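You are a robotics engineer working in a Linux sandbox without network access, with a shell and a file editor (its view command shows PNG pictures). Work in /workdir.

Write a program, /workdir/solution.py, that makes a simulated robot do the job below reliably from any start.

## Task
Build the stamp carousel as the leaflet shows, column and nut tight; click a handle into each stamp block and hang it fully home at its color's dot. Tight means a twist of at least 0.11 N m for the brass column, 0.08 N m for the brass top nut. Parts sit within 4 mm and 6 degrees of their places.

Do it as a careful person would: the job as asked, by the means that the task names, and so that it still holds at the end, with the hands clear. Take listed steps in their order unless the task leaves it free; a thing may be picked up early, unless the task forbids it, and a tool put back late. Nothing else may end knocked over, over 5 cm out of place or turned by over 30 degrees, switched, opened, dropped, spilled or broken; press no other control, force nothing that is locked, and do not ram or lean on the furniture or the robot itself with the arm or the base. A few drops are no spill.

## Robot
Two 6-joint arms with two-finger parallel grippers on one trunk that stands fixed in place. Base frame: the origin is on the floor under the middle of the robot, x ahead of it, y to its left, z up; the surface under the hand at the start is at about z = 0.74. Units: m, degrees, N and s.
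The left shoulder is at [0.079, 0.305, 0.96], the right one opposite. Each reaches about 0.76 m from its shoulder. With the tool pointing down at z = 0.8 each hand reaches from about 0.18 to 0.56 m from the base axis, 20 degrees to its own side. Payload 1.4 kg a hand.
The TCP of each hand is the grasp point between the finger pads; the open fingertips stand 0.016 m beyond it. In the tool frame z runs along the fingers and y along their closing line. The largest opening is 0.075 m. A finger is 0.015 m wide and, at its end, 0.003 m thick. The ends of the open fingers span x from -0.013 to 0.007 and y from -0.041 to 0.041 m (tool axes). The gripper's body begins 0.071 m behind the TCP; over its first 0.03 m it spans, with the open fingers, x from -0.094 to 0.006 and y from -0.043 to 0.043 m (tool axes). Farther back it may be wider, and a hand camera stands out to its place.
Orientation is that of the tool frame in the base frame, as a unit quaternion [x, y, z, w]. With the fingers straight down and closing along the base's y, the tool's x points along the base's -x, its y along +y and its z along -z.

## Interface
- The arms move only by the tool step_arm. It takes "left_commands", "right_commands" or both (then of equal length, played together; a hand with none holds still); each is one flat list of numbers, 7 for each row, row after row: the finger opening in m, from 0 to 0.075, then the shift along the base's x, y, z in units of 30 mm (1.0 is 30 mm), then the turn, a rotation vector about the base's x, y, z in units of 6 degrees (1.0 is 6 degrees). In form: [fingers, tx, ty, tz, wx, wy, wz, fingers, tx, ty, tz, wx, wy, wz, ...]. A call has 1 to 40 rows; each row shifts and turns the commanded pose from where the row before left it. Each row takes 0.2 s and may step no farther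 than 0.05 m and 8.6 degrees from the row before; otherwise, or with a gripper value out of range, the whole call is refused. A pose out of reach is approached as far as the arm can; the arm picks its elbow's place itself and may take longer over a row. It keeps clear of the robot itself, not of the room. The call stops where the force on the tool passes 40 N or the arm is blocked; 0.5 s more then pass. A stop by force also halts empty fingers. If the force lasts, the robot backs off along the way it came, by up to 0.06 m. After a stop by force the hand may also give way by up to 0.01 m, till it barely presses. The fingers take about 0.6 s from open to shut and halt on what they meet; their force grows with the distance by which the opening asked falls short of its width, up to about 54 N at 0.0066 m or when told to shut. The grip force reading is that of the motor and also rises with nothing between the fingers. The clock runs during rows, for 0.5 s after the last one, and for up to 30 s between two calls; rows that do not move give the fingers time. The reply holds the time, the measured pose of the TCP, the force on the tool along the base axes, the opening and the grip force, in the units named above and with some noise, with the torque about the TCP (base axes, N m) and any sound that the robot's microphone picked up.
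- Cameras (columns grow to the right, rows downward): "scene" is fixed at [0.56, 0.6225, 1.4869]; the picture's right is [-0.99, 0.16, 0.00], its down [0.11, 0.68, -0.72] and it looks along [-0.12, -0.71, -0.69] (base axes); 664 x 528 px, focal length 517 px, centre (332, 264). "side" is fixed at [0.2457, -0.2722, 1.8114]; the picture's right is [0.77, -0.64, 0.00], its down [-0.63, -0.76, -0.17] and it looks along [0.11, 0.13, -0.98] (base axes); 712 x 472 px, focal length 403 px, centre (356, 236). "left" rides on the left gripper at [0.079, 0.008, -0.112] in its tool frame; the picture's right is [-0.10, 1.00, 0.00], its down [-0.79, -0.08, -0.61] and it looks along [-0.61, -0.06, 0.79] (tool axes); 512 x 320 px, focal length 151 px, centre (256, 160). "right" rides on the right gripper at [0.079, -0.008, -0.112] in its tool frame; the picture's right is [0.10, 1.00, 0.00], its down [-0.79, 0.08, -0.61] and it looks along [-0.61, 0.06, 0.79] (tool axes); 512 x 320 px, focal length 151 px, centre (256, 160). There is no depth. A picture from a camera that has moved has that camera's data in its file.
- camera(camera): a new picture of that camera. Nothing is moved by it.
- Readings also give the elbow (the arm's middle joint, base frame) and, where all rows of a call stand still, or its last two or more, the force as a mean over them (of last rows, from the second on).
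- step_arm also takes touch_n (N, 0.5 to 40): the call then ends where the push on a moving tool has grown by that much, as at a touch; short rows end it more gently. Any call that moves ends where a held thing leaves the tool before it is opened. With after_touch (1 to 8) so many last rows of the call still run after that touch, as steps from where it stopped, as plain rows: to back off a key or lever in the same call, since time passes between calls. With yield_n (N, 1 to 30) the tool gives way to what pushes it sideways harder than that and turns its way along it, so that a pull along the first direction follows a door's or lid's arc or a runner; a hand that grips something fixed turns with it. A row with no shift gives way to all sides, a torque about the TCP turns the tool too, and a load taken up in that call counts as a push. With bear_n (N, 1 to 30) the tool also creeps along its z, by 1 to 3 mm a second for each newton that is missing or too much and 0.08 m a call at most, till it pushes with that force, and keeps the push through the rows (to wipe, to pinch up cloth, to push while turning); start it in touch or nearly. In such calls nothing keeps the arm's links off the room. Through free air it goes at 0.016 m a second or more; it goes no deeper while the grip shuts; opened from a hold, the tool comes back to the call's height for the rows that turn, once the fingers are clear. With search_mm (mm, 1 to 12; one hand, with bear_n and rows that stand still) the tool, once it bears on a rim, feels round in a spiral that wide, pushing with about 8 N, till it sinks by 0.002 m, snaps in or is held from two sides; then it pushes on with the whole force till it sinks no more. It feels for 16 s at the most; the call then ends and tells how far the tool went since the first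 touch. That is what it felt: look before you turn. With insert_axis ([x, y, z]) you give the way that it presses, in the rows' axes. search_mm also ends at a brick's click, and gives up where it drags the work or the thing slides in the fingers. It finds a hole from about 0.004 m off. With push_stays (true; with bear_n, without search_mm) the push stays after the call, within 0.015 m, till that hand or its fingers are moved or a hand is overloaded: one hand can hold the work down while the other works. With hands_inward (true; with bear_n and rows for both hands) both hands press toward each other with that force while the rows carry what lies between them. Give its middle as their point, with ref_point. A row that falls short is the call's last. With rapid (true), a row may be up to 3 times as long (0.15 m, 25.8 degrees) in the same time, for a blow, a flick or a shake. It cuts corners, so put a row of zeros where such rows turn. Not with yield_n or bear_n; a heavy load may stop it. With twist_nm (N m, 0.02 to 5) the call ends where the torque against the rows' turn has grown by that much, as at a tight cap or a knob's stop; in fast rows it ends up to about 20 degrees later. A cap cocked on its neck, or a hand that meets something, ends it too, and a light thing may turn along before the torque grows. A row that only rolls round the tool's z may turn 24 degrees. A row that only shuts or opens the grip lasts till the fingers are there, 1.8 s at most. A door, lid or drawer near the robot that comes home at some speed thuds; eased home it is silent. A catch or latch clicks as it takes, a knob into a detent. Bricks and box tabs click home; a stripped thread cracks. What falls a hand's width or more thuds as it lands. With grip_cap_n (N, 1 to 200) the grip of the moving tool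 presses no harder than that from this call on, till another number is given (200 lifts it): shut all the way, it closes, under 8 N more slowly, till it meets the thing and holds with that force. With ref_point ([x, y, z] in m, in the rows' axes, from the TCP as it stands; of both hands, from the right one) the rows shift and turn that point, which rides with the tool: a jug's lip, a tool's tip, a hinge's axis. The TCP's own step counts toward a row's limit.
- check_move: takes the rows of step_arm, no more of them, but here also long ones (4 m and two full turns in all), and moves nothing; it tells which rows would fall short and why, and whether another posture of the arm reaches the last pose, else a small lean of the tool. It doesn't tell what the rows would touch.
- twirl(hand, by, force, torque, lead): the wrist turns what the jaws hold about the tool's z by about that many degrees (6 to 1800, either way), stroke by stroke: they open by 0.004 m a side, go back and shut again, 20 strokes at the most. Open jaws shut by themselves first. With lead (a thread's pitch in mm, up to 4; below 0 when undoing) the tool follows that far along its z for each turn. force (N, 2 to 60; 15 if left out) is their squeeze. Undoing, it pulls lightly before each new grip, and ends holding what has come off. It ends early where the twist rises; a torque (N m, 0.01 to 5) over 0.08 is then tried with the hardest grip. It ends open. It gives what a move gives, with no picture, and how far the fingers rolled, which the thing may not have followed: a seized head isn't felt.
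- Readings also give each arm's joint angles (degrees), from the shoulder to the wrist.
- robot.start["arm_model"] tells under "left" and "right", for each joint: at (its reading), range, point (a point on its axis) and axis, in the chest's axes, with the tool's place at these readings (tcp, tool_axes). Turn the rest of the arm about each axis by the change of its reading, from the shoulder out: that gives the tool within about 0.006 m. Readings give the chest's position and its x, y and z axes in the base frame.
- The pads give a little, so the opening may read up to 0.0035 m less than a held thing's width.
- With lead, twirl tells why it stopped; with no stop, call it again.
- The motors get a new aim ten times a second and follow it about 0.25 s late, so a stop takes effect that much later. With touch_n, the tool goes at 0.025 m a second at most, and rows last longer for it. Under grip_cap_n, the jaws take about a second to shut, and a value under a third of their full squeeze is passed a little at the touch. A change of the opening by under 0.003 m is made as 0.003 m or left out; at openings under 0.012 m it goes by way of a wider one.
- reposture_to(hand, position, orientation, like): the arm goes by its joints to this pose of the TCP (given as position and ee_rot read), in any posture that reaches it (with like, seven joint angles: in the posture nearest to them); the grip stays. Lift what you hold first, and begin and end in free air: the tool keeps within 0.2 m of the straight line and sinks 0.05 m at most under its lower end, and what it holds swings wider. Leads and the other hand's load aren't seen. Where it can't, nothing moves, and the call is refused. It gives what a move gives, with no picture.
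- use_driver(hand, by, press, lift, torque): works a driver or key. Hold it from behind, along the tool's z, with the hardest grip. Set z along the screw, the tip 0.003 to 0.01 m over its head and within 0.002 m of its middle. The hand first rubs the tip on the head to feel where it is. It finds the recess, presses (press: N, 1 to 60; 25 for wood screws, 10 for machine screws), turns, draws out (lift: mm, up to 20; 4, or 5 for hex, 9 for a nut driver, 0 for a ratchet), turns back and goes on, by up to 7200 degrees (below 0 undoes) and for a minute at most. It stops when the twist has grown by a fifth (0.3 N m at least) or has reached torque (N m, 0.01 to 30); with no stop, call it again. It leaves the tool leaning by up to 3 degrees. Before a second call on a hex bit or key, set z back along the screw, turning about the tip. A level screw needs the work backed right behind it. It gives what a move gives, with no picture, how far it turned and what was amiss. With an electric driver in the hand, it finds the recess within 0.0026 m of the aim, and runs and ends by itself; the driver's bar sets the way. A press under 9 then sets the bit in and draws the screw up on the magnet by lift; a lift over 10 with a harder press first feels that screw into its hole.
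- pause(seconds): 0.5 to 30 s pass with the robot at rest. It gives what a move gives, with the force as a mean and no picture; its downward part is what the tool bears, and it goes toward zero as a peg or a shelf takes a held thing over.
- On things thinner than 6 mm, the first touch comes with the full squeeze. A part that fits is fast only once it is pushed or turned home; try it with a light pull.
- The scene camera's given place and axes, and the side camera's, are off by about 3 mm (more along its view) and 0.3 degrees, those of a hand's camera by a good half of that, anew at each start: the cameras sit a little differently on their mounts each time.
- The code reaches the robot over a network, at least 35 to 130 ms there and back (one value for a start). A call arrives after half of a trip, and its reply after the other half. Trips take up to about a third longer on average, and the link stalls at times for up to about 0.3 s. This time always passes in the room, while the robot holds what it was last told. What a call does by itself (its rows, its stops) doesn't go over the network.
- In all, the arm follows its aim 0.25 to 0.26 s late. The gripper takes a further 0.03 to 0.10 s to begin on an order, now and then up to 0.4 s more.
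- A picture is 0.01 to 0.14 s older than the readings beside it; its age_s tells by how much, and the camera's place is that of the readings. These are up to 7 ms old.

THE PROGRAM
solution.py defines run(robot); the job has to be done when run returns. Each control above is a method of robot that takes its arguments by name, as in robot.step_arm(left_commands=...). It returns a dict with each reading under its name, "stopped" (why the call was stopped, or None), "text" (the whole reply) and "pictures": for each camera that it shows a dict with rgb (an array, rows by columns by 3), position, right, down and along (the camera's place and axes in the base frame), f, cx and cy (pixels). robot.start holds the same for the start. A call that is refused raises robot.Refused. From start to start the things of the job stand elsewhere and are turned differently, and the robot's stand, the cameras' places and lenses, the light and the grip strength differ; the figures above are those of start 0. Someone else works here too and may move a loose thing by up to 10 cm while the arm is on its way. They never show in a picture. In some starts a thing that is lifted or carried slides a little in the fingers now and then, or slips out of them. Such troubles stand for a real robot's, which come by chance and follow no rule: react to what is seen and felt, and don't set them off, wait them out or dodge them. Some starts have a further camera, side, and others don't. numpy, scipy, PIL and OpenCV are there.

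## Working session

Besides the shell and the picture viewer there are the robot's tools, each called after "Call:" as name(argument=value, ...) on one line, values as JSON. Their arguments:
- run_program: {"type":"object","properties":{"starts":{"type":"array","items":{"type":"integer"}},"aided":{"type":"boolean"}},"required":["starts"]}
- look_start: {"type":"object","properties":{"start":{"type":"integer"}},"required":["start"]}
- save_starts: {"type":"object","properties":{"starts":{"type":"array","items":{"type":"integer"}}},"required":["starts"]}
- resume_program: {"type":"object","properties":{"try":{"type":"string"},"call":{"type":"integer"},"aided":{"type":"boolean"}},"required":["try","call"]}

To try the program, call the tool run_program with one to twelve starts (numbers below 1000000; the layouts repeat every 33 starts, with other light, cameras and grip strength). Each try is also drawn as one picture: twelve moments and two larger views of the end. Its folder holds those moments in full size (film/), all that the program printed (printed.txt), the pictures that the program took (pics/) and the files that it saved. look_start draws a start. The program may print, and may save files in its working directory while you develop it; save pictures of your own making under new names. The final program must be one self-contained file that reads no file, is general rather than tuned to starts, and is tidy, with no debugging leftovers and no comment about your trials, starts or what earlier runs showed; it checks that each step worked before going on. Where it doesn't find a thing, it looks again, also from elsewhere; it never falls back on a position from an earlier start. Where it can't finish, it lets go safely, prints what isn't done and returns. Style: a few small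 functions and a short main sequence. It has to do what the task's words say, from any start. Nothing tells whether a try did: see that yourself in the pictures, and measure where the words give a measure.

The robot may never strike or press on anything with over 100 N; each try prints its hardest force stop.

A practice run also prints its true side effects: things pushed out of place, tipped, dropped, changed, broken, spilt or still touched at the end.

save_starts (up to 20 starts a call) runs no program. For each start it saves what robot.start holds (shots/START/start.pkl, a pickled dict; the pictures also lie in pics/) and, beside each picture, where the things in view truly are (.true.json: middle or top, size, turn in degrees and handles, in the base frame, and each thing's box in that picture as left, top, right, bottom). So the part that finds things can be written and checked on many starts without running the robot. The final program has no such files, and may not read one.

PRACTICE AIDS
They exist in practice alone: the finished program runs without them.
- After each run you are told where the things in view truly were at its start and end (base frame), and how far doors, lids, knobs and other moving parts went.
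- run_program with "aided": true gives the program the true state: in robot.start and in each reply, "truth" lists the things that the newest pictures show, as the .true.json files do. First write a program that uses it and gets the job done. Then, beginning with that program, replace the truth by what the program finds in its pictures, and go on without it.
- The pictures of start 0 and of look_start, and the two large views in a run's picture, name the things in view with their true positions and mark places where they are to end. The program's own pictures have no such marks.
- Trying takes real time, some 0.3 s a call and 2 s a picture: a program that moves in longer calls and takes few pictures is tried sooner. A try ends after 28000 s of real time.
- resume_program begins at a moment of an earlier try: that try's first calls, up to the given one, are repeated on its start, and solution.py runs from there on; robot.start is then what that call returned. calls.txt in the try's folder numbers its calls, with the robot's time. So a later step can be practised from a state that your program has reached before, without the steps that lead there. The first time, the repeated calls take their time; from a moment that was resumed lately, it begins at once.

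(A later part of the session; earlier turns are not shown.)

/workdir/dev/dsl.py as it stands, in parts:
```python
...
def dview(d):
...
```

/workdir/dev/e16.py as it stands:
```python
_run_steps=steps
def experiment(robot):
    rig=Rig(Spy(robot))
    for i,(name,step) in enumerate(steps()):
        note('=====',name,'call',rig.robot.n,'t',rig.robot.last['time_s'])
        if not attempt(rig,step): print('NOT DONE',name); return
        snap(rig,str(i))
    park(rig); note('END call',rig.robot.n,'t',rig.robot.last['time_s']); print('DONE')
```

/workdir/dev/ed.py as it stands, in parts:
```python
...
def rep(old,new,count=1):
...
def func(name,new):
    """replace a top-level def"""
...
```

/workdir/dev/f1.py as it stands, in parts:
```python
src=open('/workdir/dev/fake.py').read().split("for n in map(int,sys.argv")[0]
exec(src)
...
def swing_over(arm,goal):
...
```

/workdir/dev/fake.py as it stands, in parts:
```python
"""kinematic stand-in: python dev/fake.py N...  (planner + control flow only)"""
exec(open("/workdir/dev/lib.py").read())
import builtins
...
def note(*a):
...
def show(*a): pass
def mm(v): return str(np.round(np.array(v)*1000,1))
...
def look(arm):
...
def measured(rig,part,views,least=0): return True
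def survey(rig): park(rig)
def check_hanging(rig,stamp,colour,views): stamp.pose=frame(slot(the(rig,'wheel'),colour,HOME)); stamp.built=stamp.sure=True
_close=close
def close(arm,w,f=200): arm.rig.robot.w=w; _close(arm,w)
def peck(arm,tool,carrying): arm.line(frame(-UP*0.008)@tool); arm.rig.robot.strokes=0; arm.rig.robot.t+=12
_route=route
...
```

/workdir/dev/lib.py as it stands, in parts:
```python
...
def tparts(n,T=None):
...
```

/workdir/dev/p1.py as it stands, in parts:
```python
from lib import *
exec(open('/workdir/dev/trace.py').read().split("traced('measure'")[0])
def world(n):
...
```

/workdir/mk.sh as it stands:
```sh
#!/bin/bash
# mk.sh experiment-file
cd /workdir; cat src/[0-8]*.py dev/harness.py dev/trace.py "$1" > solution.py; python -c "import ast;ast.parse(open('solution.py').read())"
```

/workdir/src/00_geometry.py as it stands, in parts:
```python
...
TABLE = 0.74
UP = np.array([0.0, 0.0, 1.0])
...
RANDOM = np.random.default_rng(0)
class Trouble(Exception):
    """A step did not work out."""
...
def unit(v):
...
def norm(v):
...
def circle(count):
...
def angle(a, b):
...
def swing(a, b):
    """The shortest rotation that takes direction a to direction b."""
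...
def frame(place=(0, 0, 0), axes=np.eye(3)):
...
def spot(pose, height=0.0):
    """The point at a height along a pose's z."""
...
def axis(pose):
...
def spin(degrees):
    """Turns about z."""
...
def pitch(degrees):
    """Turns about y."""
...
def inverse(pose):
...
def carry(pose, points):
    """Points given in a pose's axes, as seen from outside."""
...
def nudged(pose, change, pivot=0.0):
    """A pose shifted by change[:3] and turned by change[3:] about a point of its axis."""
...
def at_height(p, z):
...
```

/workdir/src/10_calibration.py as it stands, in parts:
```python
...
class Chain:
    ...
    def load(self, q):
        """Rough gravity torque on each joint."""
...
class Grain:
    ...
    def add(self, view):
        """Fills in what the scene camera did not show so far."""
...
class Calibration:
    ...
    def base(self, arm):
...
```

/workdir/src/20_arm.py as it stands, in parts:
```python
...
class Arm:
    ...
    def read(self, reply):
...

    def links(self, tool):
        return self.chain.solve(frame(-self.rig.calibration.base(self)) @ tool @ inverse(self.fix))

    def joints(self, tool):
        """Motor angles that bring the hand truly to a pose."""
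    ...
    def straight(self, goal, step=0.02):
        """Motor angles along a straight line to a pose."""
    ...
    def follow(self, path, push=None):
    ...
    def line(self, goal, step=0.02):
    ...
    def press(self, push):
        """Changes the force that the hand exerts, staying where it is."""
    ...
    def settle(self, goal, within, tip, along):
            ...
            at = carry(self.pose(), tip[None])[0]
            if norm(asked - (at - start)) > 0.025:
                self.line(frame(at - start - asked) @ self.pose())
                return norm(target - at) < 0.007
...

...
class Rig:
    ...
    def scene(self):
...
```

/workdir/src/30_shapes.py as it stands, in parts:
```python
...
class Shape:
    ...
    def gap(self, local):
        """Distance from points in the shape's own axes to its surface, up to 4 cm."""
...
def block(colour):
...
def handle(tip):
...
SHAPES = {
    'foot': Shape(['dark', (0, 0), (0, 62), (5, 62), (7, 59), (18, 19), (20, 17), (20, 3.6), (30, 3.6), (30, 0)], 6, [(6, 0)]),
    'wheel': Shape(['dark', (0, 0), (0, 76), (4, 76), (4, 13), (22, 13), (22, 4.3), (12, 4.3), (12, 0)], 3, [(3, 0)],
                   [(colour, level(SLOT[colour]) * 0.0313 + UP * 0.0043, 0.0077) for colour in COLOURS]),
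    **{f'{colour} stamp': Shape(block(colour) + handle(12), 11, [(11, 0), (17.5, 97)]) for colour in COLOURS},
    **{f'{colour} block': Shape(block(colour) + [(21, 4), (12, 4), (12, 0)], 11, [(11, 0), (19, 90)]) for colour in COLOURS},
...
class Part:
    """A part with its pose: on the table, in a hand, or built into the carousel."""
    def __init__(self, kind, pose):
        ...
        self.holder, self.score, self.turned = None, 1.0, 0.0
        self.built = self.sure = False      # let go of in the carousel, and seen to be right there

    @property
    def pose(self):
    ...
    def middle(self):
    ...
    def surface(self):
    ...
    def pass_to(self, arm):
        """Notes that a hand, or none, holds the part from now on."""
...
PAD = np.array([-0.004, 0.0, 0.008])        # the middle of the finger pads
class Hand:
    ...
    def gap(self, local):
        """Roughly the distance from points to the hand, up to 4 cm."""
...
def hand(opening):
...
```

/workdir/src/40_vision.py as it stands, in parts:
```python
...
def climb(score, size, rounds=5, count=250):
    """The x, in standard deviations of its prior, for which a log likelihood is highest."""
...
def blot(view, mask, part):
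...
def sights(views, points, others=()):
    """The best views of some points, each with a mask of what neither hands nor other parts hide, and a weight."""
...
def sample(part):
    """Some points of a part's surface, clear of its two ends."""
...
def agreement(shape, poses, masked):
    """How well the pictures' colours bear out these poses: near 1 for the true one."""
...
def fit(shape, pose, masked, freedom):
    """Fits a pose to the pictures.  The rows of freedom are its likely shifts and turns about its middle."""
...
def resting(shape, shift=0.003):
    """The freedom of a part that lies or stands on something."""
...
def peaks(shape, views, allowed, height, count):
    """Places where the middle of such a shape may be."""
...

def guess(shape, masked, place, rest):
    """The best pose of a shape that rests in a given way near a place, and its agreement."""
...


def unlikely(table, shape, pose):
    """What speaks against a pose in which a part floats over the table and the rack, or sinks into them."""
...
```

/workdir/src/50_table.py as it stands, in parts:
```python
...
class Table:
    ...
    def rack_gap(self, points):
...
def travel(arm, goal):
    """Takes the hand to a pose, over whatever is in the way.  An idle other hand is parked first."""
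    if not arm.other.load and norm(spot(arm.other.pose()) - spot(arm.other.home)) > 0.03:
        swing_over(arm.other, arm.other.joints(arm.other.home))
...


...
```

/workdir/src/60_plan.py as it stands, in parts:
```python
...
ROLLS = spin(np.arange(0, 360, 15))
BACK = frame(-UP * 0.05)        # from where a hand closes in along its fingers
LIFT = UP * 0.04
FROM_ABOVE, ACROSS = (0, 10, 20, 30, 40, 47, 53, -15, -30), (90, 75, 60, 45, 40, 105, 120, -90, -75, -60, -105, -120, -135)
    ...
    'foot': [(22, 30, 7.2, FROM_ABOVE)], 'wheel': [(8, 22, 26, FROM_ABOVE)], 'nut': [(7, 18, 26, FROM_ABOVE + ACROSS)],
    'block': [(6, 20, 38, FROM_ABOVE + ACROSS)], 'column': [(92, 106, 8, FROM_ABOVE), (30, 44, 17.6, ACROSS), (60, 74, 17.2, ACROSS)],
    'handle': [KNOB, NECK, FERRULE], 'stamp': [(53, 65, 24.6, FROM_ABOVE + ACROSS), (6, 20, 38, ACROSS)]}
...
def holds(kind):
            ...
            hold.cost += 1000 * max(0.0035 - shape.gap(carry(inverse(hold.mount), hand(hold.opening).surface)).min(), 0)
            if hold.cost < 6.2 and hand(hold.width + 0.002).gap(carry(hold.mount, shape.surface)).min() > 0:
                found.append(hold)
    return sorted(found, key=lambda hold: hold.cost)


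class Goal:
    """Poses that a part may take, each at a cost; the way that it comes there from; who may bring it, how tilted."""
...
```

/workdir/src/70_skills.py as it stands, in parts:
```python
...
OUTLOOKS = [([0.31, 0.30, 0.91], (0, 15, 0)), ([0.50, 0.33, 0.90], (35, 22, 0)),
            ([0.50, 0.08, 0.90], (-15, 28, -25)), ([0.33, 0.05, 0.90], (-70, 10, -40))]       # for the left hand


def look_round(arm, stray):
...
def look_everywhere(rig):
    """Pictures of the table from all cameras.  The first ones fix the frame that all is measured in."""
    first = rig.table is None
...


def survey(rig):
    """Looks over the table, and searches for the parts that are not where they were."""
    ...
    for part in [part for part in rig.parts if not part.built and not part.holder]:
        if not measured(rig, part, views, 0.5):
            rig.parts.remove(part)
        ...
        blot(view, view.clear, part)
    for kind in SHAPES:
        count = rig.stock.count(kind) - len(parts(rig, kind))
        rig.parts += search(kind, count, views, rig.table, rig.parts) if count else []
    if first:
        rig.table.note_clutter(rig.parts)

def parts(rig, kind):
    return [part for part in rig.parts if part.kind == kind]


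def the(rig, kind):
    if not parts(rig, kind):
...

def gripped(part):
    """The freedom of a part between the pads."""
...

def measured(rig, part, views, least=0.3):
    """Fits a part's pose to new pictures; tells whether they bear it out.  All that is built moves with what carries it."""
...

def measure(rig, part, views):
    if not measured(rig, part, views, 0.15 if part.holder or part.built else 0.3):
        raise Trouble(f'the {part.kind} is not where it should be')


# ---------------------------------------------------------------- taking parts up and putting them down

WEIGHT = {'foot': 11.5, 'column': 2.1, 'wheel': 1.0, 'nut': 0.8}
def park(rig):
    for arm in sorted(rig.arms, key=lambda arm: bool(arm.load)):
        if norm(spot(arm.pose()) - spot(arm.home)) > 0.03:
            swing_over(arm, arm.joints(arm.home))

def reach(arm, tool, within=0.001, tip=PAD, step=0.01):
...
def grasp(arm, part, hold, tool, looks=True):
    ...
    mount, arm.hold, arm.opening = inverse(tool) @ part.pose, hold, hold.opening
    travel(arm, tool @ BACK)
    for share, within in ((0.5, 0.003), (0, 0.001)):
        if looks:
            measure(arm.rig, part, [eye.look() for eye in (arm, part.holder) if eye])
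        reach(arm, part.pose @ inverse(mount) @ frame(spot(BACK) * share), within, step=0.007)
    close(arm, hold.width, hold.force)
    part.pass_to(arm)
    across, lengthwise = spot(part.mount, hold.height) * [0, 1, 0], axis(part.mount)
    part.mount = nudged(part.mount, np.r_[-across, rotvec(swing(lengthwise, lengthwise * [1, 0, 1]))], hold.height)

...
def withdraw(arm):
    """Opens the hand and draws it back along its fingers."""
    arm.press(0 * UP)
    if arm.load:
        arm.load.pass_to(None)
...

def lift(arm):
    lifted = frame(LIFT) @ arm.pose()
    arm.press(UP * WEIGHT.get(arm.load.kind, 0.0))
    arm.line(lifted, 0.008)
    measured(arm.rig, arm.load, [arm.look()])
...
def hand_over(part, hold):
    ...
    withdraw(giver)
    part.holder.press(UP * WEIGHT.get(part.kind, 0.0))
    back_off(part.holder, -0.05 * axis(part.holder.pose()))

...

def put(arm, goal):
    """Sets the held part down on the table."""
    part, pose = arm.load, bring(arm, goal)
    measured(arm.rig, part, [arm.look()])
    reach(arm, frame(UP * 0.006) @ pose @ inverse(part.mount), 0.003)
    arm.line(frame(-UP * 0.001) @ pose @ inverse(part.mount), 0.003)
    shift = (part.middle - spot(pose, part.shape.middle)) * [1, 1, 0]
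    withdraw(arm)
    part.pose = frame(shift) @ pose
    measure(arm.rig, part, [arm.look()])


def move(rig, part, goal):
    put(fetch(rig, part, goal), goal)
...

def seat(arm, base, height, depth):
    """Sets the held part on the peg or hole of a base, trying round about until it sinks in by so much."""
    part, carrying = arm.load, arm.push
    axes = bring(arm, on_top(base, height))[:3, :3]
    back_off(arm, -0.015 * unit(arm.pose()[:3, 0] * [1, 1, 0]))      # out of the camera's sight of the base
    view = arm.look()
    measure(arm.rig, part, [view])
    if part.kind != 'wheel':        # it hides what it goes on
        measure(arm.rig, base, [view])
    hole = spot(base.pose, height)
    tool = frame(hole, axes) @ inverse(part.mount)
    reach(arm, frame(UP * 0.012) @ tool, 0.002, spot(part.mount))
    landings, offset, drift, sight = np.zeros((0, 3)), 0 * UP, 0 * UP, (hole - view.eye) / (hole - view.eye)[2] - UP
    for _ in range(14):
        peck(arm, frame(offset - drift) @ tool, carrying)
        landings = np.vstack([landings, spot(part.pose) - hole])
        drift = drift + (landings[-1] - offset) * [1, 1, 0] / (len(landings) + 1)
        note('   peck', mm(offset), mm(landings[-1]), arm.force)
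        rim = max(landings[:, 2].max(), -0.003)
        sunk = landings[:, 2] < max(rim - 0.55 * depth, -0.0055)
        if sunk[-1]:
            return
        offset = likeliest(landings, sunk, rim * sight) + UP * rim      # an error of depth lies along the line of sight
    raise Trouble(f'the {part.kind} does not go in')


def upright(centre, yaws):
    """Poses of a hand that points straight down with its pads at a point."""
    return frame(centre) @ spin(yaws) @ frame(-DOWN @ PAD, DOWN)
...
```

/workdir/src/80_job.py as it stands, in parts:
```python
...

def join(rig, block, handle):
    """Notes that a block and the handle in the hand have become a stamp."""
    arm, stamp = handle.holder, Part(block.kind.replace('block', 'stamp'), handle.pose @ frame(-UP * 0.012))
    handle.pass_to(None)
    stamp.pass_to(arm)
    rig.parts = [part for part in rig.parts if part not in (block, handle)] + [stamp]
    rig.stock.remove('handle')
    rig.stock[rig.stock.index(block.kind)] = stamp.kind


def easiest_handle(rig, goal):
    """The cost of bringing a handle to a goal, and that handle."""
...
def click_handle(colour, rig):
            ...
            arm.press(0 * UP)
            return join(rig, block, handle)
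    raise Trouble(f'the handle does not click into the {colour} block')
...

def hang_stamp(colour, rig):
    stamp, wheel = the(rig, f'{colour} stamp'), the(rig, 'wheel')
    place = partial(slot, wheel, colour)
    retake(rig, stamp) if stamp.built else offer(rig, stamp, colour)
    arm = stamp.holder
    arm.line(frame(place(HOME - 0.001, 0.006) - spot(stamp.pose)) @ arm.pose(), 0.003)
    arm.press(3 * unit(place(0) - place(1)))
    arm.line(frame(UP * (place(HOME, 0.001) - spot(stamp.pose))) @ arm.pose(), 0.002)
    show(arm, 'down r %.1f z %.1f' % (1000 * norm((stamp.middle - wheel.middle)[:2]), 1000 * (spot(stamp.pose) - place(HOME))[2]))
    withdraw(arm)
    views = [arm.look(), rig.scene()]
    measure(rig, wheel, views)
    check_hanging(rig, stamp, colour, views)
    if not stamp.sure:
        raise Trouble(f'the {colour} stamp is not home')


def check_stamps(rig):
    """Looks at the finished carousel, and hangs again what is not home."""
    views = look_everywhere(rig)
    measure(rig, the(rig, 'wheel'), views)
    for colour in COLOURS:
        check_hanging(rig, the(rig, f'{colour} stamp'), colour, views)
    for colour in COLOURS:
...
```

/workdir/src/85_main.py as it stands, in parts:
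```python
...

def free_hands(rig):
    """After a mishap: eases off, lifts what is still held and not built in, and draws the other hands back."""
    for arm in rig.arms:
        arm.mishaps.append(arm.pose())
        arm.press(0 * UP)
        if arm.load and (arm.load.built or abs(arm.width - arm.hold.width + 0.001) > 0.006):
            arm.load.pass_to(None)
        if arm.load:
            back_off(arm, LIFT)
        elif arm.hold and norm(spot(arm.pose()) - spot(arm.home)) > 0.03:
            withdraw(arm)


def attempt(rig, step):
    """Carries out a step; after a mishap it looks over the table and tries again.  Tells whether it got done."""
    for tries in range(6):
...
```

View /workdir/tmp/n1.png

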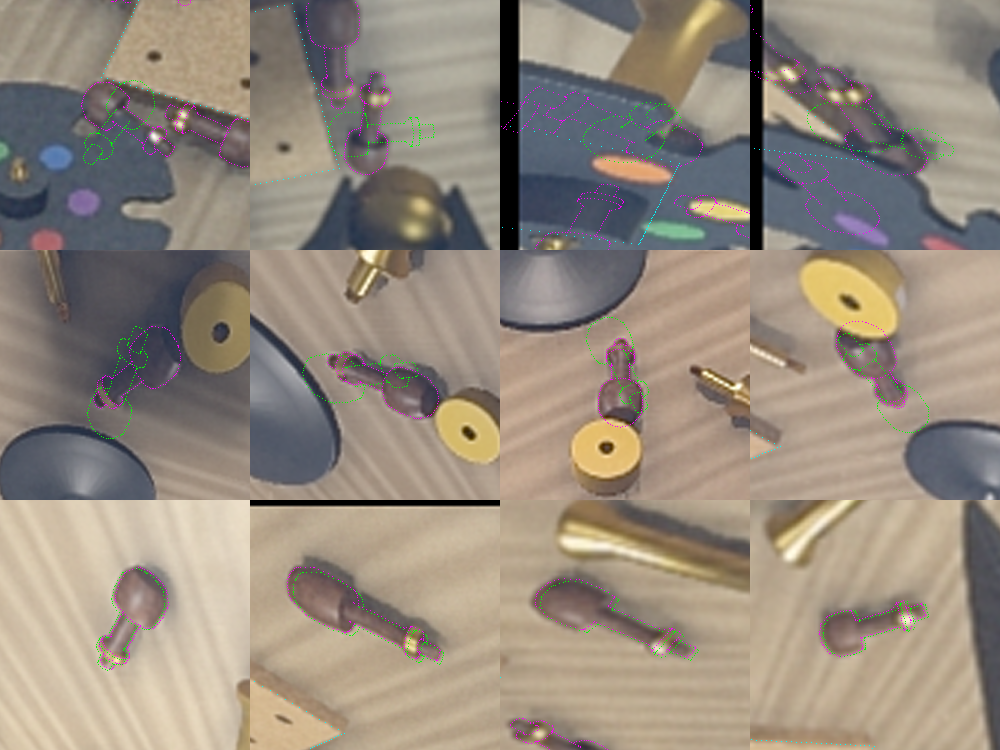

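```bash
cd /workdir; python - <<'EOF'
import sys; sys.path.insert(0,'/workdir/dev')
from ed import *
s=open('/workdir/src/40_vision.py').read()
s=s[:s.index('def guess(')]+'''def unlikely(rig, shape, poses):
    """What speaks against poses in which a part floats over the table and the rack, or sinks into anything."""
    points = carry(poses, shape.surface[::len(shape.surface) // 100 + 1])
    support = np.minimum(points[..., 2] - TABLE, rig.table.rack_gap(points))
    support = support[:, norm(shape.surface[::len(shape.surface) // 100 + 1, :2]) > 0.004].min(1)       # pegs go in holes
    near = [part for part in rig.parts if norm(part.middle - spot(poses[0])) < 0.2]
    overlap = np.max([0 * support] + [-part.shape.gap(carry(inverse(part.pose), points)).min(1) for part in near], 0)
    return 30 * np.maximum(np.abs(support) - 0.003, 0) + 50 * np.maximum(overlap - 0.002, 0)


def guess(rig, shape, masked, place, rest):
    """The best pose of a shape that rests in a given way near a place, and its merit."""
    long, merit = shape.height > 0.1, lambda poses: agreement(shape, poses, masked) - unlikely(rig, shape, poses)
    count = 500 if shape.dots or long else 150 if rest[1] % 180 else 40
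    spread, best = 0.02 if long else 0.003 + shape.radius / 15, (-9.0, None)
    for scale in (1.0, 0.5, 1.0, 1.0) if long else (1.0, 0.5):
        middles = place + RANDOM.normal(0, spread * scale, (count, 3)) * [1, 1, 0]
        poses = frame(middles) @ spin(RANDOM.uniform(0, 360, count)) @ pitch(rest[1]) @ frame(-UP * shape.middle)
        start = poses[merit(poses).argmax()]
        moved = lambda x: nudged(start, x @ np.diag([spread / 2, spread / 2, 0, 0, 0, 0.15])[[0, 1, 5]], shape.middle)
        pose = moved(climb(lambda x: 150 * merit(moved(x)), 3, 3, 50))
        best = max(best, (merit(pose[None])[0], pose), key=lambda entry: entry[0])
        place = spot(best[1], shape.middle)
        if best[0] < 0.12:
            break
    return best


def parts(rig, kind):
    return [part for part in rig.parts if part.kind == kind]


def missing(rig, kind):
    return rig.stock.count(kind) - len(parts(rig, kind))


def search(rig, kind, views, least):
    """Adds the missing parts of a kind that the pictures bear out so well, and blots them out of the pictures."""
    shape, likely = SHAPES[kind], []
    for rank, rest in enumerate(shape.rests):
        for place in peaks(shape, views, rig.table.top, rest[0], missing(rig, kind) + 3):
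            merit, pose = guess(rig, shape, sights(views, place + circle(8) * shape.radius), place, rest)
            likely.append((merit - rank * (0.015 if kind == 'handle' else 0.2), pose))
    for merit, pose in sorted(likely, key=lambda entry: -entry[0]):
        part = Part(kind, pose)
        if merit > 0.1 and missing(rig, kind) and unlikely(rig, shape, pose[None]) < 0.2:
            part.pose, part.score = fit(shape, pose, sights(views, sample(part)), resting(shape))
            if part.score - unlikely(rig, shape, part.pose[None]) > least:
                rig.parts.append(part)
                for view in views:
                    blot(view, view.clear, part)
'''
open('/workdir/src/40_vision.py','w').write(s)
rep('''def parts(rig, kind):
    return [part for part in rig.parts if part.kind == kind]


def the(''','def the(')
rep('''    for kind in SHAPES:
        count = rig.stock.count(kind) - len(parts(rig, kind))
        rig.parts += search(kind, count, views, rig.table, rig.parts) if count else []
''','''    for least, kind in product((0.5, 0.3), SHAPES):
        if missing(rig, kind):
            search(rig, kind, views, least)
''')
EOF
cat > dev/s7.py <<'EOF'
"""search on logged surveys"""
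from dsl import *
def sview(d):
    h=d['hand']; d=dict(d,hand='left' if h=='scene' else h); return dview(d)
class G: pass
for f in sorted(glob.glob('/workdir/tmp/sv_*.pkl'))[int(sys.argv[1])::2]:
    td,S=pickle.load(open(f,'rb')); tb=object.__new__(Table); tb.__dict__=td
    for j,ds,T in S[:1] if any(k in f for k in ('start6','start8','start12')) else S:
        V=[sview(d) for d in ds]; H=[t for t in T if 'stamp handle' in t['name']]; rig=G(); rig.table=tb
        hs=[t for t in H if t['centre'][2]<0.78 and not any('block' in o['name'] and norm(np.subtract(o['centre'],t['centre']))<0.035 and abs(t['tilt']-o['tilt'])<5 for o in T)]
        TP=tparts(0,[t for t in T if any(k in t['name'] for k in ('block','wheel','foot','nut','column'))])
        rig.parts=[] if j==22 else [p for p in TP if p.kind!='column' or p.t['tilt']<5]+tparts(0,[t for t in H if t not in hs and t['tilt']<10])
        rig.stock=[p.kind for p in rig.parts]+['handle']*len(hs)+([k for k in SHAPES if k not in('handle','knob') and 'stamp' not in k] if j==22 else []); n0=len(rig.parts)
        for v,p in product(V,rig.parts): blot(v,v.clear,p)
        t0=time.process_time()
        for least,kind in product((0.5,0.3),SHAPES):
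            if missing(rig,kind): search(rig,kind,V,least)
        F=[p for p in rig.parts[n0:] if p.kind=='handle']; out=[]
        for t in TP if j==22 else []:
            P=parts(rig,t.kind)
            if not P or norm(spot(P[0].pose,P[0].shape.height/2)-t.t['centre'])>0.011 or P[0].score<0.45: out.append(f'**{t.kind} {[(p.score,spot(p.pose,p.shape.height/2)) for p in P]} {t.t["centre"]}**')
        for t in hs:
            p=min(F,key=lambda p:norm(spot(p.pose,0.0295)-t['centre'])) if F else None
            d=norm(spot(p.pose,0.0295)-t['centre'])*1000 if p else 99; ti=angle(axis(p.pose),UP) if p else 0
            bad=d>10 or abs(ti-t['tilt'])>9
            out.append(('**%d/%d d%.0f %.2f**'%(t['tilt'],ti,d,p.score) if d<35 else '**MISSING %d %s**'%(t['tilt'],np.round(t['centre'],2))) if bad else '%.2f'%p.score)
        print(f[16:-4],j,len(F),'/',len(hs),*out,'%.0fs'%(time.process_time()-t0),flush=True)
EOF
(python dev/s7.py 0 > tmp/a.txt 2>&1 & python dev/s7.py 1 > tmp/b.txt 2>&1; wait); cat tmp/a.txt tmp/b.txt | grep -v ' 0 / 0' | awk '/\*\*|rror|File/{print} !/\*\*/{n++; t+=$NF} END{print n" fine", t/n}'
```

```text
029_start1 311 6 / 6 0.61 0.57 0.61 **82/170 d23 0.51** 0.59 0.65 9s
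41 fine 10.7561
```

```bash
cd /workdir; grep -h -A6 "down r" runs/030_start*/notes.txt runs/029_start*/notes.txt | grep -E "down r|hanging" | awk '/down r/{printf "%s %s r %s z %s lean %s F %s %s %s |", $1,$8,$5,$7,$13,$17,$18,$19} /hanging/{print $0}' | cut -c1-170 | head -70
```

```text
#472 l r 55.0 z 4.6 lean 21 F [-0.7, 3.7, 0.6] |   hanging orange 0.52 [-0.8 1.4 0.1] r 56.6
#548 r r 52.4 z 3.9 lean lean F F [-3.7, 0.7, |   hanging red 0.63 [-0.4 1.0 0.0] r 55.6
#716 r r 51.3 z 3.4 lean lean F F [-2.9, -1.9, |   hanging purple 0.52 [-0.2 0.3 -0.1] r 54.8
#890 r r 52.5 z 3.0 lean lean F F [2.6, -2.6, |   hanging blue 0.65 [-0.1 -1.0 -0.0] r 55.9
#399 l r 53.6 z 4.4 lean 24 F [2.2, 0.6, 4.0] |   hanging orange 0.55 [0.1 0.8 0.1] r 55.4
#483 l r 53.2 z -0.4 lean 4 F [1.3, 2.3, 0.9] |   hanging red 0.77 [-0.1 0.5 -0.0] r 55.5
#532 l r 53.4 z 4.4 lean 11 F [-3.5, 1.1, 1.7] |   hanging purple 0.89 [0.1 1.9 0.0] r 56.1
#602 l r 53.5 z 4.5 lean 2 F [-2.4, -1.4, 1.8] |   hanging blue 0.86 [-0.1 -0.7 0.1] r 55.3
#690 l r 52.9 z 2.8 lean 1 F [-2.7, -2.0, 1.1] |   hanging green 0.86 [0.3 -1.1 0.1] r 56.0
#1008 l r 51.9 z 0.3 lean 21 F [0.9, -2.4, 0.1] |   hanging yellow 0.40 [-0.9 -0.2 0.0] r 54.5
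#485 l r 55.2 z 2.6 lean 9 F [-0.6, 5.0, 0.1] |   hanging orange 0.54 [-0.5 0.5 0.2] r 55.7
#689 r r 53.2 z 1.9 lean lean F F [-4.2, -0.6, |   hanging red 0.46 [-0.4 0.6 0.0] r 55.5
#999 r r 52.9 z 2.0 lean lean F F [-1.3, -1.9, |   hanging purple 0.54 [1.4 -0.6 0.1] r 54.6
#1066 r r 52.2 z 5.0 lean lean F F [0.6, -2.3, |   hanging blue 0.57 [-0.7 -0.5 -0.0] r 55.2
#395 r r 54.9 z 4.3 lean lean F F [2.9, -0.9, |   hanging orange 0.64 [-0.1 0.3 0.1] r 54.9
#470 r r 52.6 z 1.2 lean 10 F [1.1, 2.5, 1.6] |   hanging red 0.80 [2.0 -0.0 -0.0] r 56.1
#570 r r 54.5 z 3.0 lean 0 F [-1.8, 3.2, 0.5] |   hanging purple 0.84 [-0.4 0.1 0.0] r 55.3
#689 r r 51.8 z 3.2 lean lean F F [-2.9, 0.1, |   hanging blue 0.86 [-0.2 0.8 0.3] r 55.2
#893 r r 50.6 z 5.4 lean lean F F [-0.3, -3.0, |   hanging green 0.81 [0.5 -0.3 0.0] r 55.0
#1552 r r 53.4 z 4.0 lean lean F F [1.5, -2.7, |   hanging yellow 0.83 [0.2 0.1 0.1] r 55.1
#353 l r 52.5 z 2.9 lean 7 F [3.0, 0.1, 3.6] |   hanging orange 0.83 [0.6 1.2 0.1] r 55.5
#437 l r 63.6 z 2.7 lean 10 F [0.5, 4.2, 3.6] |   hanging red 0.66 [6.1 10.4 -0.1] r 67.0
#471 l r 52.9 z 1.4 lean 1 F [-0.3, 3.5, 0.3] |   hanging red 0.74 [-0.3 0.0 0.1] r 54.9
#483 l r 52.9 z 2.6 lean 1 F [3.2, -1.1, 1.3] |   hanging orange 0.81 [0.6 1.6 0.0] r 55.2
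#542 l r 65.0 z 3.7 lean 13 F [2.5, 3.0, 1.6] |   hanging red 0.83 [9.2 11.3 -0.2] r 69.6
#577 l r 55.6 z 1.2 lean lean F F [1.3, 2.8, |   hanging red 0.79 [1.0 -0.6 -0.0] r 55.3
#652 l r 54.5 z 3.9 lean 11 F [-1.1, 3.3, 1.2] |   hanging purple 0.80 [0.2 1.7 -0.0] r 56.6
#845 l r 52.8 z 3.6 lean lean F F [-4.1, 0.6, |   hanging blue 0.77 [-0.3 0.3 0.1] r 55.3
#904 l r 51.9 z 4.1 lean 1 F [-1.9, -2.4, 1.1] |   hanging green 0.83 [0.3 0.4 0.0] r 54.5
#997 l r 51.8 z 0.4 lean 1 F [2.3, -4.0, 1.5] |   hanging yellow 0.84 [-0.1 0.5 0.1] r 54.5
#448 l r 55.8 z 3.0 lean lean F F [1.7, 2.7, |   hanging orange 0.78 [0.6 2.2 0.1] r 57.2
#528 r r 54.6 z 3.7 lean 1 F [-2.3, 2.8, 1.3] |   hanging red 0.55 [-0.6 2.6 -0.1] r 57.2
#497 l r 53.2 z 1.8 lean 1 F [-2.1, 2.2, -0.1] |   hanging orange 0.82 [-0.6 0.8 0.1] r 56.0
#563 l r 47.5 z 2.8 lean 2 F [-1.6, -0.8, 0.6] |   hanging red 0.71 [-0.4 1.2 0.0] r 55.2
#627 l r 52.6 z 0.3 lean 0 F [-0.1, -4.4, 0.8] |   hanging purple 0.84 [-0.9 0.1 0.0] r 55.3
#747 l r 51.0 z 1.2 lean 4 F [2.8, -3.0, 1.2] |   hanging blue 0.88 [-0.4 0.4 0.0] r 54.4
#832 l r 52.8 z 2.9 lean 1 F [2.9, -0.1, 1.6] |   hanging green 0.86 [0.7 0.2 -0.0] r 55.7
#739 l r 51.8 z 2.8 lean 1 F [-2.9, 1.4, 1.9] |   hanging orange 0.85 [-0.7 0.1 0.1] r 55.7
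#813 l r 52.7 z 3.4 lean 1 F [-2.5, -1.6, 1.5] |   hanging red 0.85 [0.4 -1.1 0.0] r 55.3
#967 l r 53.5 z 1.5 lean 1 F [1.0, -3.0, 0.9] |   hanging purple 0.92 [0.5 -0.0 0.0] r 55.1
#1075 l r 51.6 z 0.7 lean 14 F [2.4, -1.6, 0.2] |   hanging blue 0.87 [-0.3 -0.1 0.0] r 54.8
```

```bash
cd /workdir; grep -h -A1 "down r" runs/030_start*/notes.txt runs/029_start*/notes.txt | grep "meas wheel" | awk '{printf "%s ", $9}'; echo; grep -B12 -A3 "down r 6" runs/030_start9/notes.txt | cut -c1-190 | head -40; sed -n 1,30p dev/calls.py
```

```text
r0.7 r1.0 r1.7 r0.7 r3.6 r2.1 r1.2 r2.5 r4.5 r1.8 r4.2 r1.2 r0.4 r2.2 r1.7 r1.0 r0.2 r0.3 r0.8 r0.3 r2.7 r8.2 r0.2 r0.4 r2.9 r1.2 r1.1 r2.5 r1.9 r0.1 r3.2 r0.6 r3.5 r2.5 r0.5 r0.5 r1.4 r1.6 r1.0 r0.4 r3.0 
#514 t=957 seat L red block
  #518 meas handle sc 0.64 d[-0.2 -1.0 0.3] r0.6 in hand [-3.6 -1.0 5.6] a[-0.19  0.01 -0.98] true-[0.8 -0.4 1.2] tilt 0.6/1 
  #518 meas red block sc 0.93 d[0.4 1.2 -0.4] r0.1 at [509.3 147.1 739.6] true-[2.3 -0.9 0.1] tilt 0.1/0 
   peck [0.0 0.0 0.0] [-2.0 1.0 -7.0] [-0.1 -0.1  3.6]
#529 t=981 pressed l [503.2 150.5 801.7] lean 10 yaw -17 F [-0.6, -0.4, 19.7] Tz 0.0 w 0.0234  heard: snap
CHECKPOINT 7 call 530
===== hang the red stamp call 530 t 984.0
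  #532 meas red stamp sc 0.67 d[2.3 -0.3 -2.1] r0.4 in hand [-3.4 -0.8 19.8] a[-0.2   0.   -0.98] true-[3.2 -1.9 -1.1] tilt 1.5/1 
  #535 meas red stamp sc 0.78 d[-1.5 0.6 2.3] r0.7 in hand [-2.7 -0.9 17.3] a[-0.21  0.01 -0.98] true-[1.4 -0.6 0.4] tilt 0.7/0 
  #535 meas wheel sc 0.70 d[0.3 0.7 -0.2] r0.6 at [377.7 181.9 845.0] true-[0.7 -1.1 -0.0] tilt 0.0/0 
  #538 meas red stamp sc 0.74 d[-0.8 0.4 0.2] r0.1 in hand [-1.9 -1.0 17.0] a[-0.21  0.01 -0.98] true-[1.4 -1.7 1.2] tilt 0.3/1 
  #538 meas wheel sc 0.69 d[-0.3 -1.8 0.0] r0.2 at [377.4 180.1 845.0] true-[0.4 -2.9 -0.0] tilt 0.0/0 
#542 t=1010 down r 65.0 z 3.7 l [415.6 230.2 865.3] lean 13 yaw -32 F [2.5, 3.0, 1.6] Tz -0.05 w 0.0234  heard: snap
  #547 meas wheel sc 0.64 d[0.2 -2.1 0.2] r2.9 at [377.6 178.1 845.2] true-[0.6 -4.9 -0.8] tilt 0.0/3 
   hanging red 0.83 [9.2 11.3 -0.2] r 69.6
TROUBLE the red stamp is not home
from lib import *
run,a,b=sys.argv[1],int(sys.argv[2]),int(sys.argv[3]); ims=[]
for i,(nm,k,r) in enumerate(readlog(run)):
    j=i+int(os.environ.get('OFF',0))
    if j>b: break
    if j<a: continue
    if nm=='camera':
        print(j,'camera',k['camera']); ims.append(label(gam(r['pictures'][k['camera']]['rgb']),str(j)))
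    elif nm!='start':
        h='left' if 'left_commands' in k or k.get('hand')=='left' else 'right'; c=np.reshape(k.get(h+'_commands',[0]*7),(-1,7))
        print(j,nm[:4],h[0],'n%d'%len(c),'o%.0f'%(c[-1,0]*1e3),'d',np.round(c[:,1:4].sum(0)*30,1),'->',np.round(np.array(r[h+'_position'])*1e3,1),'w%.1f'%(r[h+'_grip_width']*1e3),'F',r[h+'_ft_force'],'Tz',r[h+'_ft_torque'][2],'t%.0f'%r['time_s'],(r['stopped'] or '')[:60],*[l for l in r['text'].split('\n') if l.startswith('heard')])
if ims: save(tile(ims[-6:],3),'calls.png')
```

```bash
cd /workdir; python - <<'EOF'
import sys; sys.path.insert(0,'/workdir/dev')
from ed import *
# A
rep("""            if hold.cost < 6.2 and hand(hold.width + 0.002).gap(carry(hold.mount, shape.surface)).min() > 0:
                found.append(hold)
    return sorted(found, key=lambda hold: hold.cost)""","""            if hand(hold.width + 0.002).gap(carry(hold.mount, shape.surface)).min() > 0:
                found.append(hold)
    found.sort(key=lambda hold: hold.cost)
    return [hold for hold in found if hold.cost < max(6.2, found[0].cost + 2.5)]""")
# H
rep("(92, 106, 8, FROM_ABOVE)","(94, 108, 8, FROM_ABOVE)")
# B
func('measured','''
def freedom_of(part):
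    """The likely errors of a part's pose, as shifts and turns about its middle."""
    if not part.holder:
        return np.diag([0.003, 0.003, 0.0002, 0, 0, 0.15]) if part.built else resting(part.shape)
    tool = part.holder.pose()
    shifts, turns = tool[:3, :3].T * [[0.002], [0.001], [0.0012]], tool[:3, :3].T * [[0.008], [0.035], [0.008]]
    return np.block([[shifts, 0 * shifts], [np.cross(turns, part.middle - carry(tool, PAD[None])), turns]])


def measured(rig, part, views, least=0.25):
    """Fits a part's pose to new pictures; tells whether they bear it out.  All that is built moves with what carries it."""
    before, others, shape = part.pose, [other for other in rig.parts if other is not part], part.shape
    for view in views if shape.material == 'yellow' or shape.material == 'brass' and part.holder else []:
        view.shares[shape.material] = cv2.add(view.shares[shape.material], view.shares[SHADED[shape.material]])
    masked, turned = sights(views, sample(part), others), before @ ROLLS
    start = turned[agreement(shape, turned, masked).argmax()] if shape.dots and part.built else before
    pose, part.score = fit(shape, start, masked, freedom_of(part))
    if norm(spot(pose) - spot(start)) > 0.002:
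        pose, part.score = fit(shape, pose, masked, freedom_of(part))
    leap = max(norm(spot(pose, end) - spot(before, end)) for end in (0, shape.height)) > 0.003
    if part.holder and leap and part.score < agreement(shape, before[None], masked)[0] + 0.05:
        return False
    if part.score > least:
        part.pose = pose
        for other in others if part.sure else []:
            if other.built:
                other.pose = pose @ inverse(before) @ other.pose
    return part.score > least
''')
import re
s=open('/workdir/src/70_skills.py').read()
a=s.index('def gripped('); b=s.index('def freedom_of(')
s=s[:a]+s[b:]; open('/workdir/src/70_skills.py','w').write(s)
func('measure','''
def measure(rig, part, views):
    """Corrects a part's pose by close pictures.  What a hand holds is known by feel to be there."""
    large = part.shape.radius > 0.05 and not part.built
    if not measured(rig, part, views, 0.3 if large else 0.13) and not part.holder:
        raise Trouble(f'the {part.kind} is not where it should be')
''')
rep("""([0.33, 0.05, 0.90], (-70, 10, -40))]       # for the left hand
""","""([0.33, 0.05, 0.90], (-70, 10, -40))]       # for the left hand
SHADED = {'yellow': 'brass', 'brass': 'walnut'}     # what a material may pass for in the shade of a hand
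""")
rep("        self.built = self.sure = False      # let go of in the carousel, and seen to be right there\n",
    "        self.built = self.sure = False      # let go of in the carousel, and seen to be right there\n        self.missed = False     # a hand went for it in vain\n")
rep("if not measured(rig, part, views, 0.5):","if part.missed or not measured(rig, part, views, 0.5):")
rep("""    travel(arm, tool @ BACK)
    for share, within""","""    travel(arm, tool @ BACK)
    part.missed = True
    for share, within""")
rep("""    close(arm, hold.width, hold.force)
    part.pass_to(arm)
""","""    close(arm, hold.width, hold.force)
    part.pass_to(arm)
    part.missed = False
""")
# E
rep("            if norm(asked - (at - start)) > 0.025:\n","            if norm(asked - (at - start)) > 0.025 or norm(self.force + self.push) > 15:\n")
func('free_hands','''
def free_hands(rig):
    """After a mishap: eases off, gives up what is built in or lost, and draws the hands back, the empty ones first."""
    for arm in rig.arms:
        arm.mishaps.append(arm.pose())
        if arm.load and (arm.load.built or abs(arm.width - arm.hold.width + 0.001) > 0.006):
            arm.load.pass_to(None)
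        bear(arm)
    for arm in sorted(rig.arms, key=lambda arm: bool(arm.load)):
        if arm.load:
            back_off(arm, LIFT)
        elif arm.hold and not arm.parked():
            withdraw(arm)
            swing_over(arm, arm.joints(arm.home))
''')
rep("""    def links(self, tool):""","""    def parked(self):
        return norm(spot(self.pose()) - spot(self.home)) < 0.03

    def links(self, tool):""")
rep("if not arm.other.load and norm(spot(arm.other.pose()) - spot(arm.other.home)) > 0.03:","if not arm.other.load and not arm.other.parked():")
rep("        if norm(spot(arm.pose()) - spot(arm.home)) > 0.03:\n","        if not arm.parked():\n")
rep('''def lift(arm):
    lifted = frame(LIFT) @ arm.pose()
    arm.press(UP * WEIGHT.get(arm.load.kind, 0.0))
''','''def bear(arm):
    """Lets the hand exert just the force that carries its load."""
    arm.press(UP * WEIGHT.get(arm.load and arm.load.kind, 0.0))


def lift(arm):
    lifted = frame(LIFT) @ arm.pose()
    bear(arm)
''')
rep("    part.holder.press(UP * WEIGHT.get(part.kind, 0.0))\n","    bear(part.holder)\n")
# F
func('put','''
def put(arm, goal):
    """Sets the held part down on the table; from a little above it if the fingertips would get there first."""
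    part, over = arm.load, UP * (0.0 if ease(arm, goal) < 15 else 0.006)
    pose = bring(arm, Goal(frame(over) @ goal.poses, costs=goal.costs))
    measured(arm.rig, part, [arm.look()])
    reach(arm, frame(UP * 0.006) @ pose @ inverse(part.mount), 0.003)
    arm.line(frame(-UP * 0.001) @ pose @ inverse(part.mount), 0.003)
    shift = (part.middle - spot(pose, part.shape.middle)) * [1, 1, 0]
    withdraw(arm)
    part.pose = frame(shift - over) @ pose
    measure(arm.rig, part, [arm.look()])
''')
# C
func('peck','''
def peck(arm, tool, carrying, above):
    """Sets the held part down from so far above a pose of the hand, and presses lightly."""
    if norm(arm.push - carrying):
        arm.follow(arm.straight(frame(UP * 0.002) @ arm.pose()), carrying)
        arm.line(frame(UP * (spot(tool) - spot(arm.pose()) + above)) @ arm.pose(), 0.004)
    reach(arm, frame(UP * above) @ tool, above / 5, spot(arm.load.mount), 0.004)
    arm.line(frame(-UP * 0.002) @ tool, 0.002)
    arm.press(carrying - 4.5 * UP)
''')
func('seat','''
def seat(arm, base, height, depth):
    """Sets the held part on the peg or hole of a base: feels the rim beside it, then tries round about until it sinks in."""
    part, carrying = arm.load, arm.push
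    axes = bring(arm, on_top(base, height))[:3, :3]
    back_off(arm, -0.015 * unit(arm.pose()[:3, 0] * [1, 1, 0]))      # out of the camera's sight of the base
    view = arm.look()
    measure(arm.rig, part, [view])
    if part.kind != 'wheel':        # it hides what it goes on
        measure(arm.rig, base, [view])
    hole = spot(base.pose, height)
    tool, sight = frame(hole, axes) @ inverse(part.mount), (hole - view.eye) / (hole - view.eye)[2]
    peck(arm, frame(unit(np.cross(UP, sight)) * (depth + 0.003)) @ tool, carrying, 0.011)
    landings, drift = (spot(part.pose) - hole)[None], 0 * UP
    note('   rim ', mm(landings[-1]), arm.force)
    if landings[0, 2] < -0.007:
        raise Trouble(f'the {part.kind} does not meet the {base.kind}')
    for _ in range(14):
        rim = landings[:, 2].max()
        offset = likeliest(landings, landings[:, 2] < rim - 0.55 * depth, rim * (sight - UP))   # errors lie along the sight
        peck(arm, frame(offset - drift + UP * rim) @ tool, carrying, 0.0035)
        landings = np.vstack([landings, spot(part.pose) - hole])
        drift = drift + (landings[-1] - offset) * [1, 1, 0] / len(landings)
        note('   peck', mm(offset), mm(landings[-1]), arm.force)
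        if landings[-1, 2] < rim - 0.55 * depth:
            return
    raise Trouble(f'the {part.kind} does not go in')
''')
func('join','''
def join(rig, block, handle):
    """Lets go of a handle that has clicked into a block, and notes that the two have become a stamp."""
    stamp = Part(block.kind.replace('block', 'stamp'), frame(at_height((block.middle + spot(handle.pose)) / 2, TABLE)))
    arm = handle.holder
    handle.pass_to(None)
    rig.parts = [part for part in rig.parts if part not in (block, handle)] + [stamp]
    rig.stock.remove('handle')
    rig.stock[rig.stock.index(block.kind)] = stamp.kind
    withdraw(arm)
''')
rep("""            arm.press(0 * UP)
            return join(""","""            return join(""")
# G
func('offer','''
def line_up(stamp, wheel, colour):
    """Brings the held stamp upright to the mouth of its slot."""
    arm = stamp.holder
    for radius in (0.09, 0.078):
        views = [arm.look(), arm.rig.scene()]
        measure(arm.rig, stamp, views)
        measure(arm.rig, wheel, views)
        axes = swing(axis(stamp.pose), UP) @ stamp.pose[:3, :3]
        reach(arm, frame(slot(wheel, colour, radius, 0.007), axes) @ inverse(stamp.mount), 0.0012, spot(stamp.mount, 0.04))


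def slide_in(stamp, place):
    """Pushes the held stamp to the end of its slot and lowers it; draws it out again if it catches on the way."""
    arm, inward, stamp.built = stamp.holder, unit(place(0) - place(1)), True
    arm.line(frame(place(HOME - 0.001, 0.006) - spot(stamp.pose)) @ arm.pose(), 0.003)
    arm.press(3 * inward)
    show(arm, 'down r %.1f' % (1000 * (place(0) - spot(stamp.pose, 0.04)) @ inward))
    if (place(HOME) - spot(stamp.pose, 0.04)) @ inward < 0.005:
        arm.line(frame(UP * (place(HOME, 0.001) - spot(stamp.pose))) @ arm.pose(), 0.002)
    else:
        arm.press(0 * UP)
        reach(arm, frame(place(0.095, 0.007) - spot(stamp.pose)) @ arm.pose(), 0.003, step=0.004)
        stamp.built = False
''')
func('hang_stamp','''
def hang_stamp(colour, rig):
    stamp, wheel = the(rig, f'{colour} stamp'), the(rig, 'wheel')
    if stamp.built:
        retake(rig, stamp)
    else:
        bring(fetch(rig, stamp, slot_goal(wheel, colour)), slot_goal(wheel, colour))
    arm = stamp.holder
    for _ in range(4):
        if not stamp.built:
            line_up(stamp, wheel, colour)
        slide_in(stamp, partial(slot, wheel, colour))
        if stamp.built:
            break
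    else:
        raise Trouble(f'the {colour} stamp catches in its slot')
    withdraw(arm)
    views = [arm.look(), rig.scene()]
    measure(rig, wheel, views)
    check_hanging(rig, stamp, colour, views)
    if not stamp.sure:
        raise Trouble(f'the {colour} stamp is not home')
''')
s=open('/workdir/dev/trace.py').read().replace('least=0.3','least=0.25'); open('/workdir/dev/trace.py','w').write(s)
s=open('/workdir/dev/fake.py').read()
s=s.replace("def peck(arm,tool,carrying): arm.line(frame(-UP*0.008)@tool);","def peck(arm,tool,carrying,above): arm.line(frame(-UP*0.008*(above<0.01))@tool);")
s=s.replace("def survey(rig): park(rig)","def survey(rig): park(rig)\nlook_everywhere=survey")
open('/workdir/dev/fake.py','w').write(s)
EOF
grep -n "def lift" -A8 src/70_skills.py | head -20; (python dev/fake.py 6 > tmp/a.txt 2>&1 & python dev/fake.py 8 > tmp/b.txt 2>&1; wait); cat tmp/a.txt tmp/b.txt
```

```text
156:def lift(arm):
157-    lifted = frame(LIFT) @ arm.pose()
158-    bear(arm)
159-    arm.line(lifted, 0.008)
160-    measured(arm.rig, arm.load, [arm.look()])
161-
162-
163-def pick(arm, part, hold):
164-    grasp(arm, part, hold, tool_for(arm, part, hold.mount, hold.opening, where(part)))
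6 l [0.43 0.15] t1273 cpu87 ora:L2 foo:R8 col:RL3 whe:R10 whe:L6 nut:R4 nut:L2 han:RL2 oraS:L4 red:L7 han:R1 redS:L3 pur:L5 han:R1 purS:L3 blu:L6 han:RL3 bluS:L3 han:RL3 greS:L4 yel:R2 han:RL5 yelS:L3
8 l [0.41 0.17] t1208 cpu67 foo:R8 col:RL2 whe:R4 whe:L3 nut:R2 nut:L2 han:RL3 oraS:L3 red:L6 han:R1 redS:L3 pur:L4 han:R1 purS:L3 han:RL3 bluS:L3 han:RL3 greS:L3 yel:L3 han:RL4 yelS:L3
```

```bash
cd /workdir; ./mk.sh dev/e16.py; rm -rf old/src_run031; cp -r src old/src_run031; mkdir -p tmp/fk; cat > dev/allfake.sh <<'EOF'
#!/bin/bash
cd /workdir; for n in "$@"; do echo $n; done | xargs -P2 -I{} sh -c 'timeout 900 python dev/fake.py {} > tmp/fk/{}.txt 2>&1'
EOF
chmod +x dev/allfake.sh; nohup dev/allfake.sh $(seq 0 32) > /dev/null 2>&1 &
```

```text
(no output)
```

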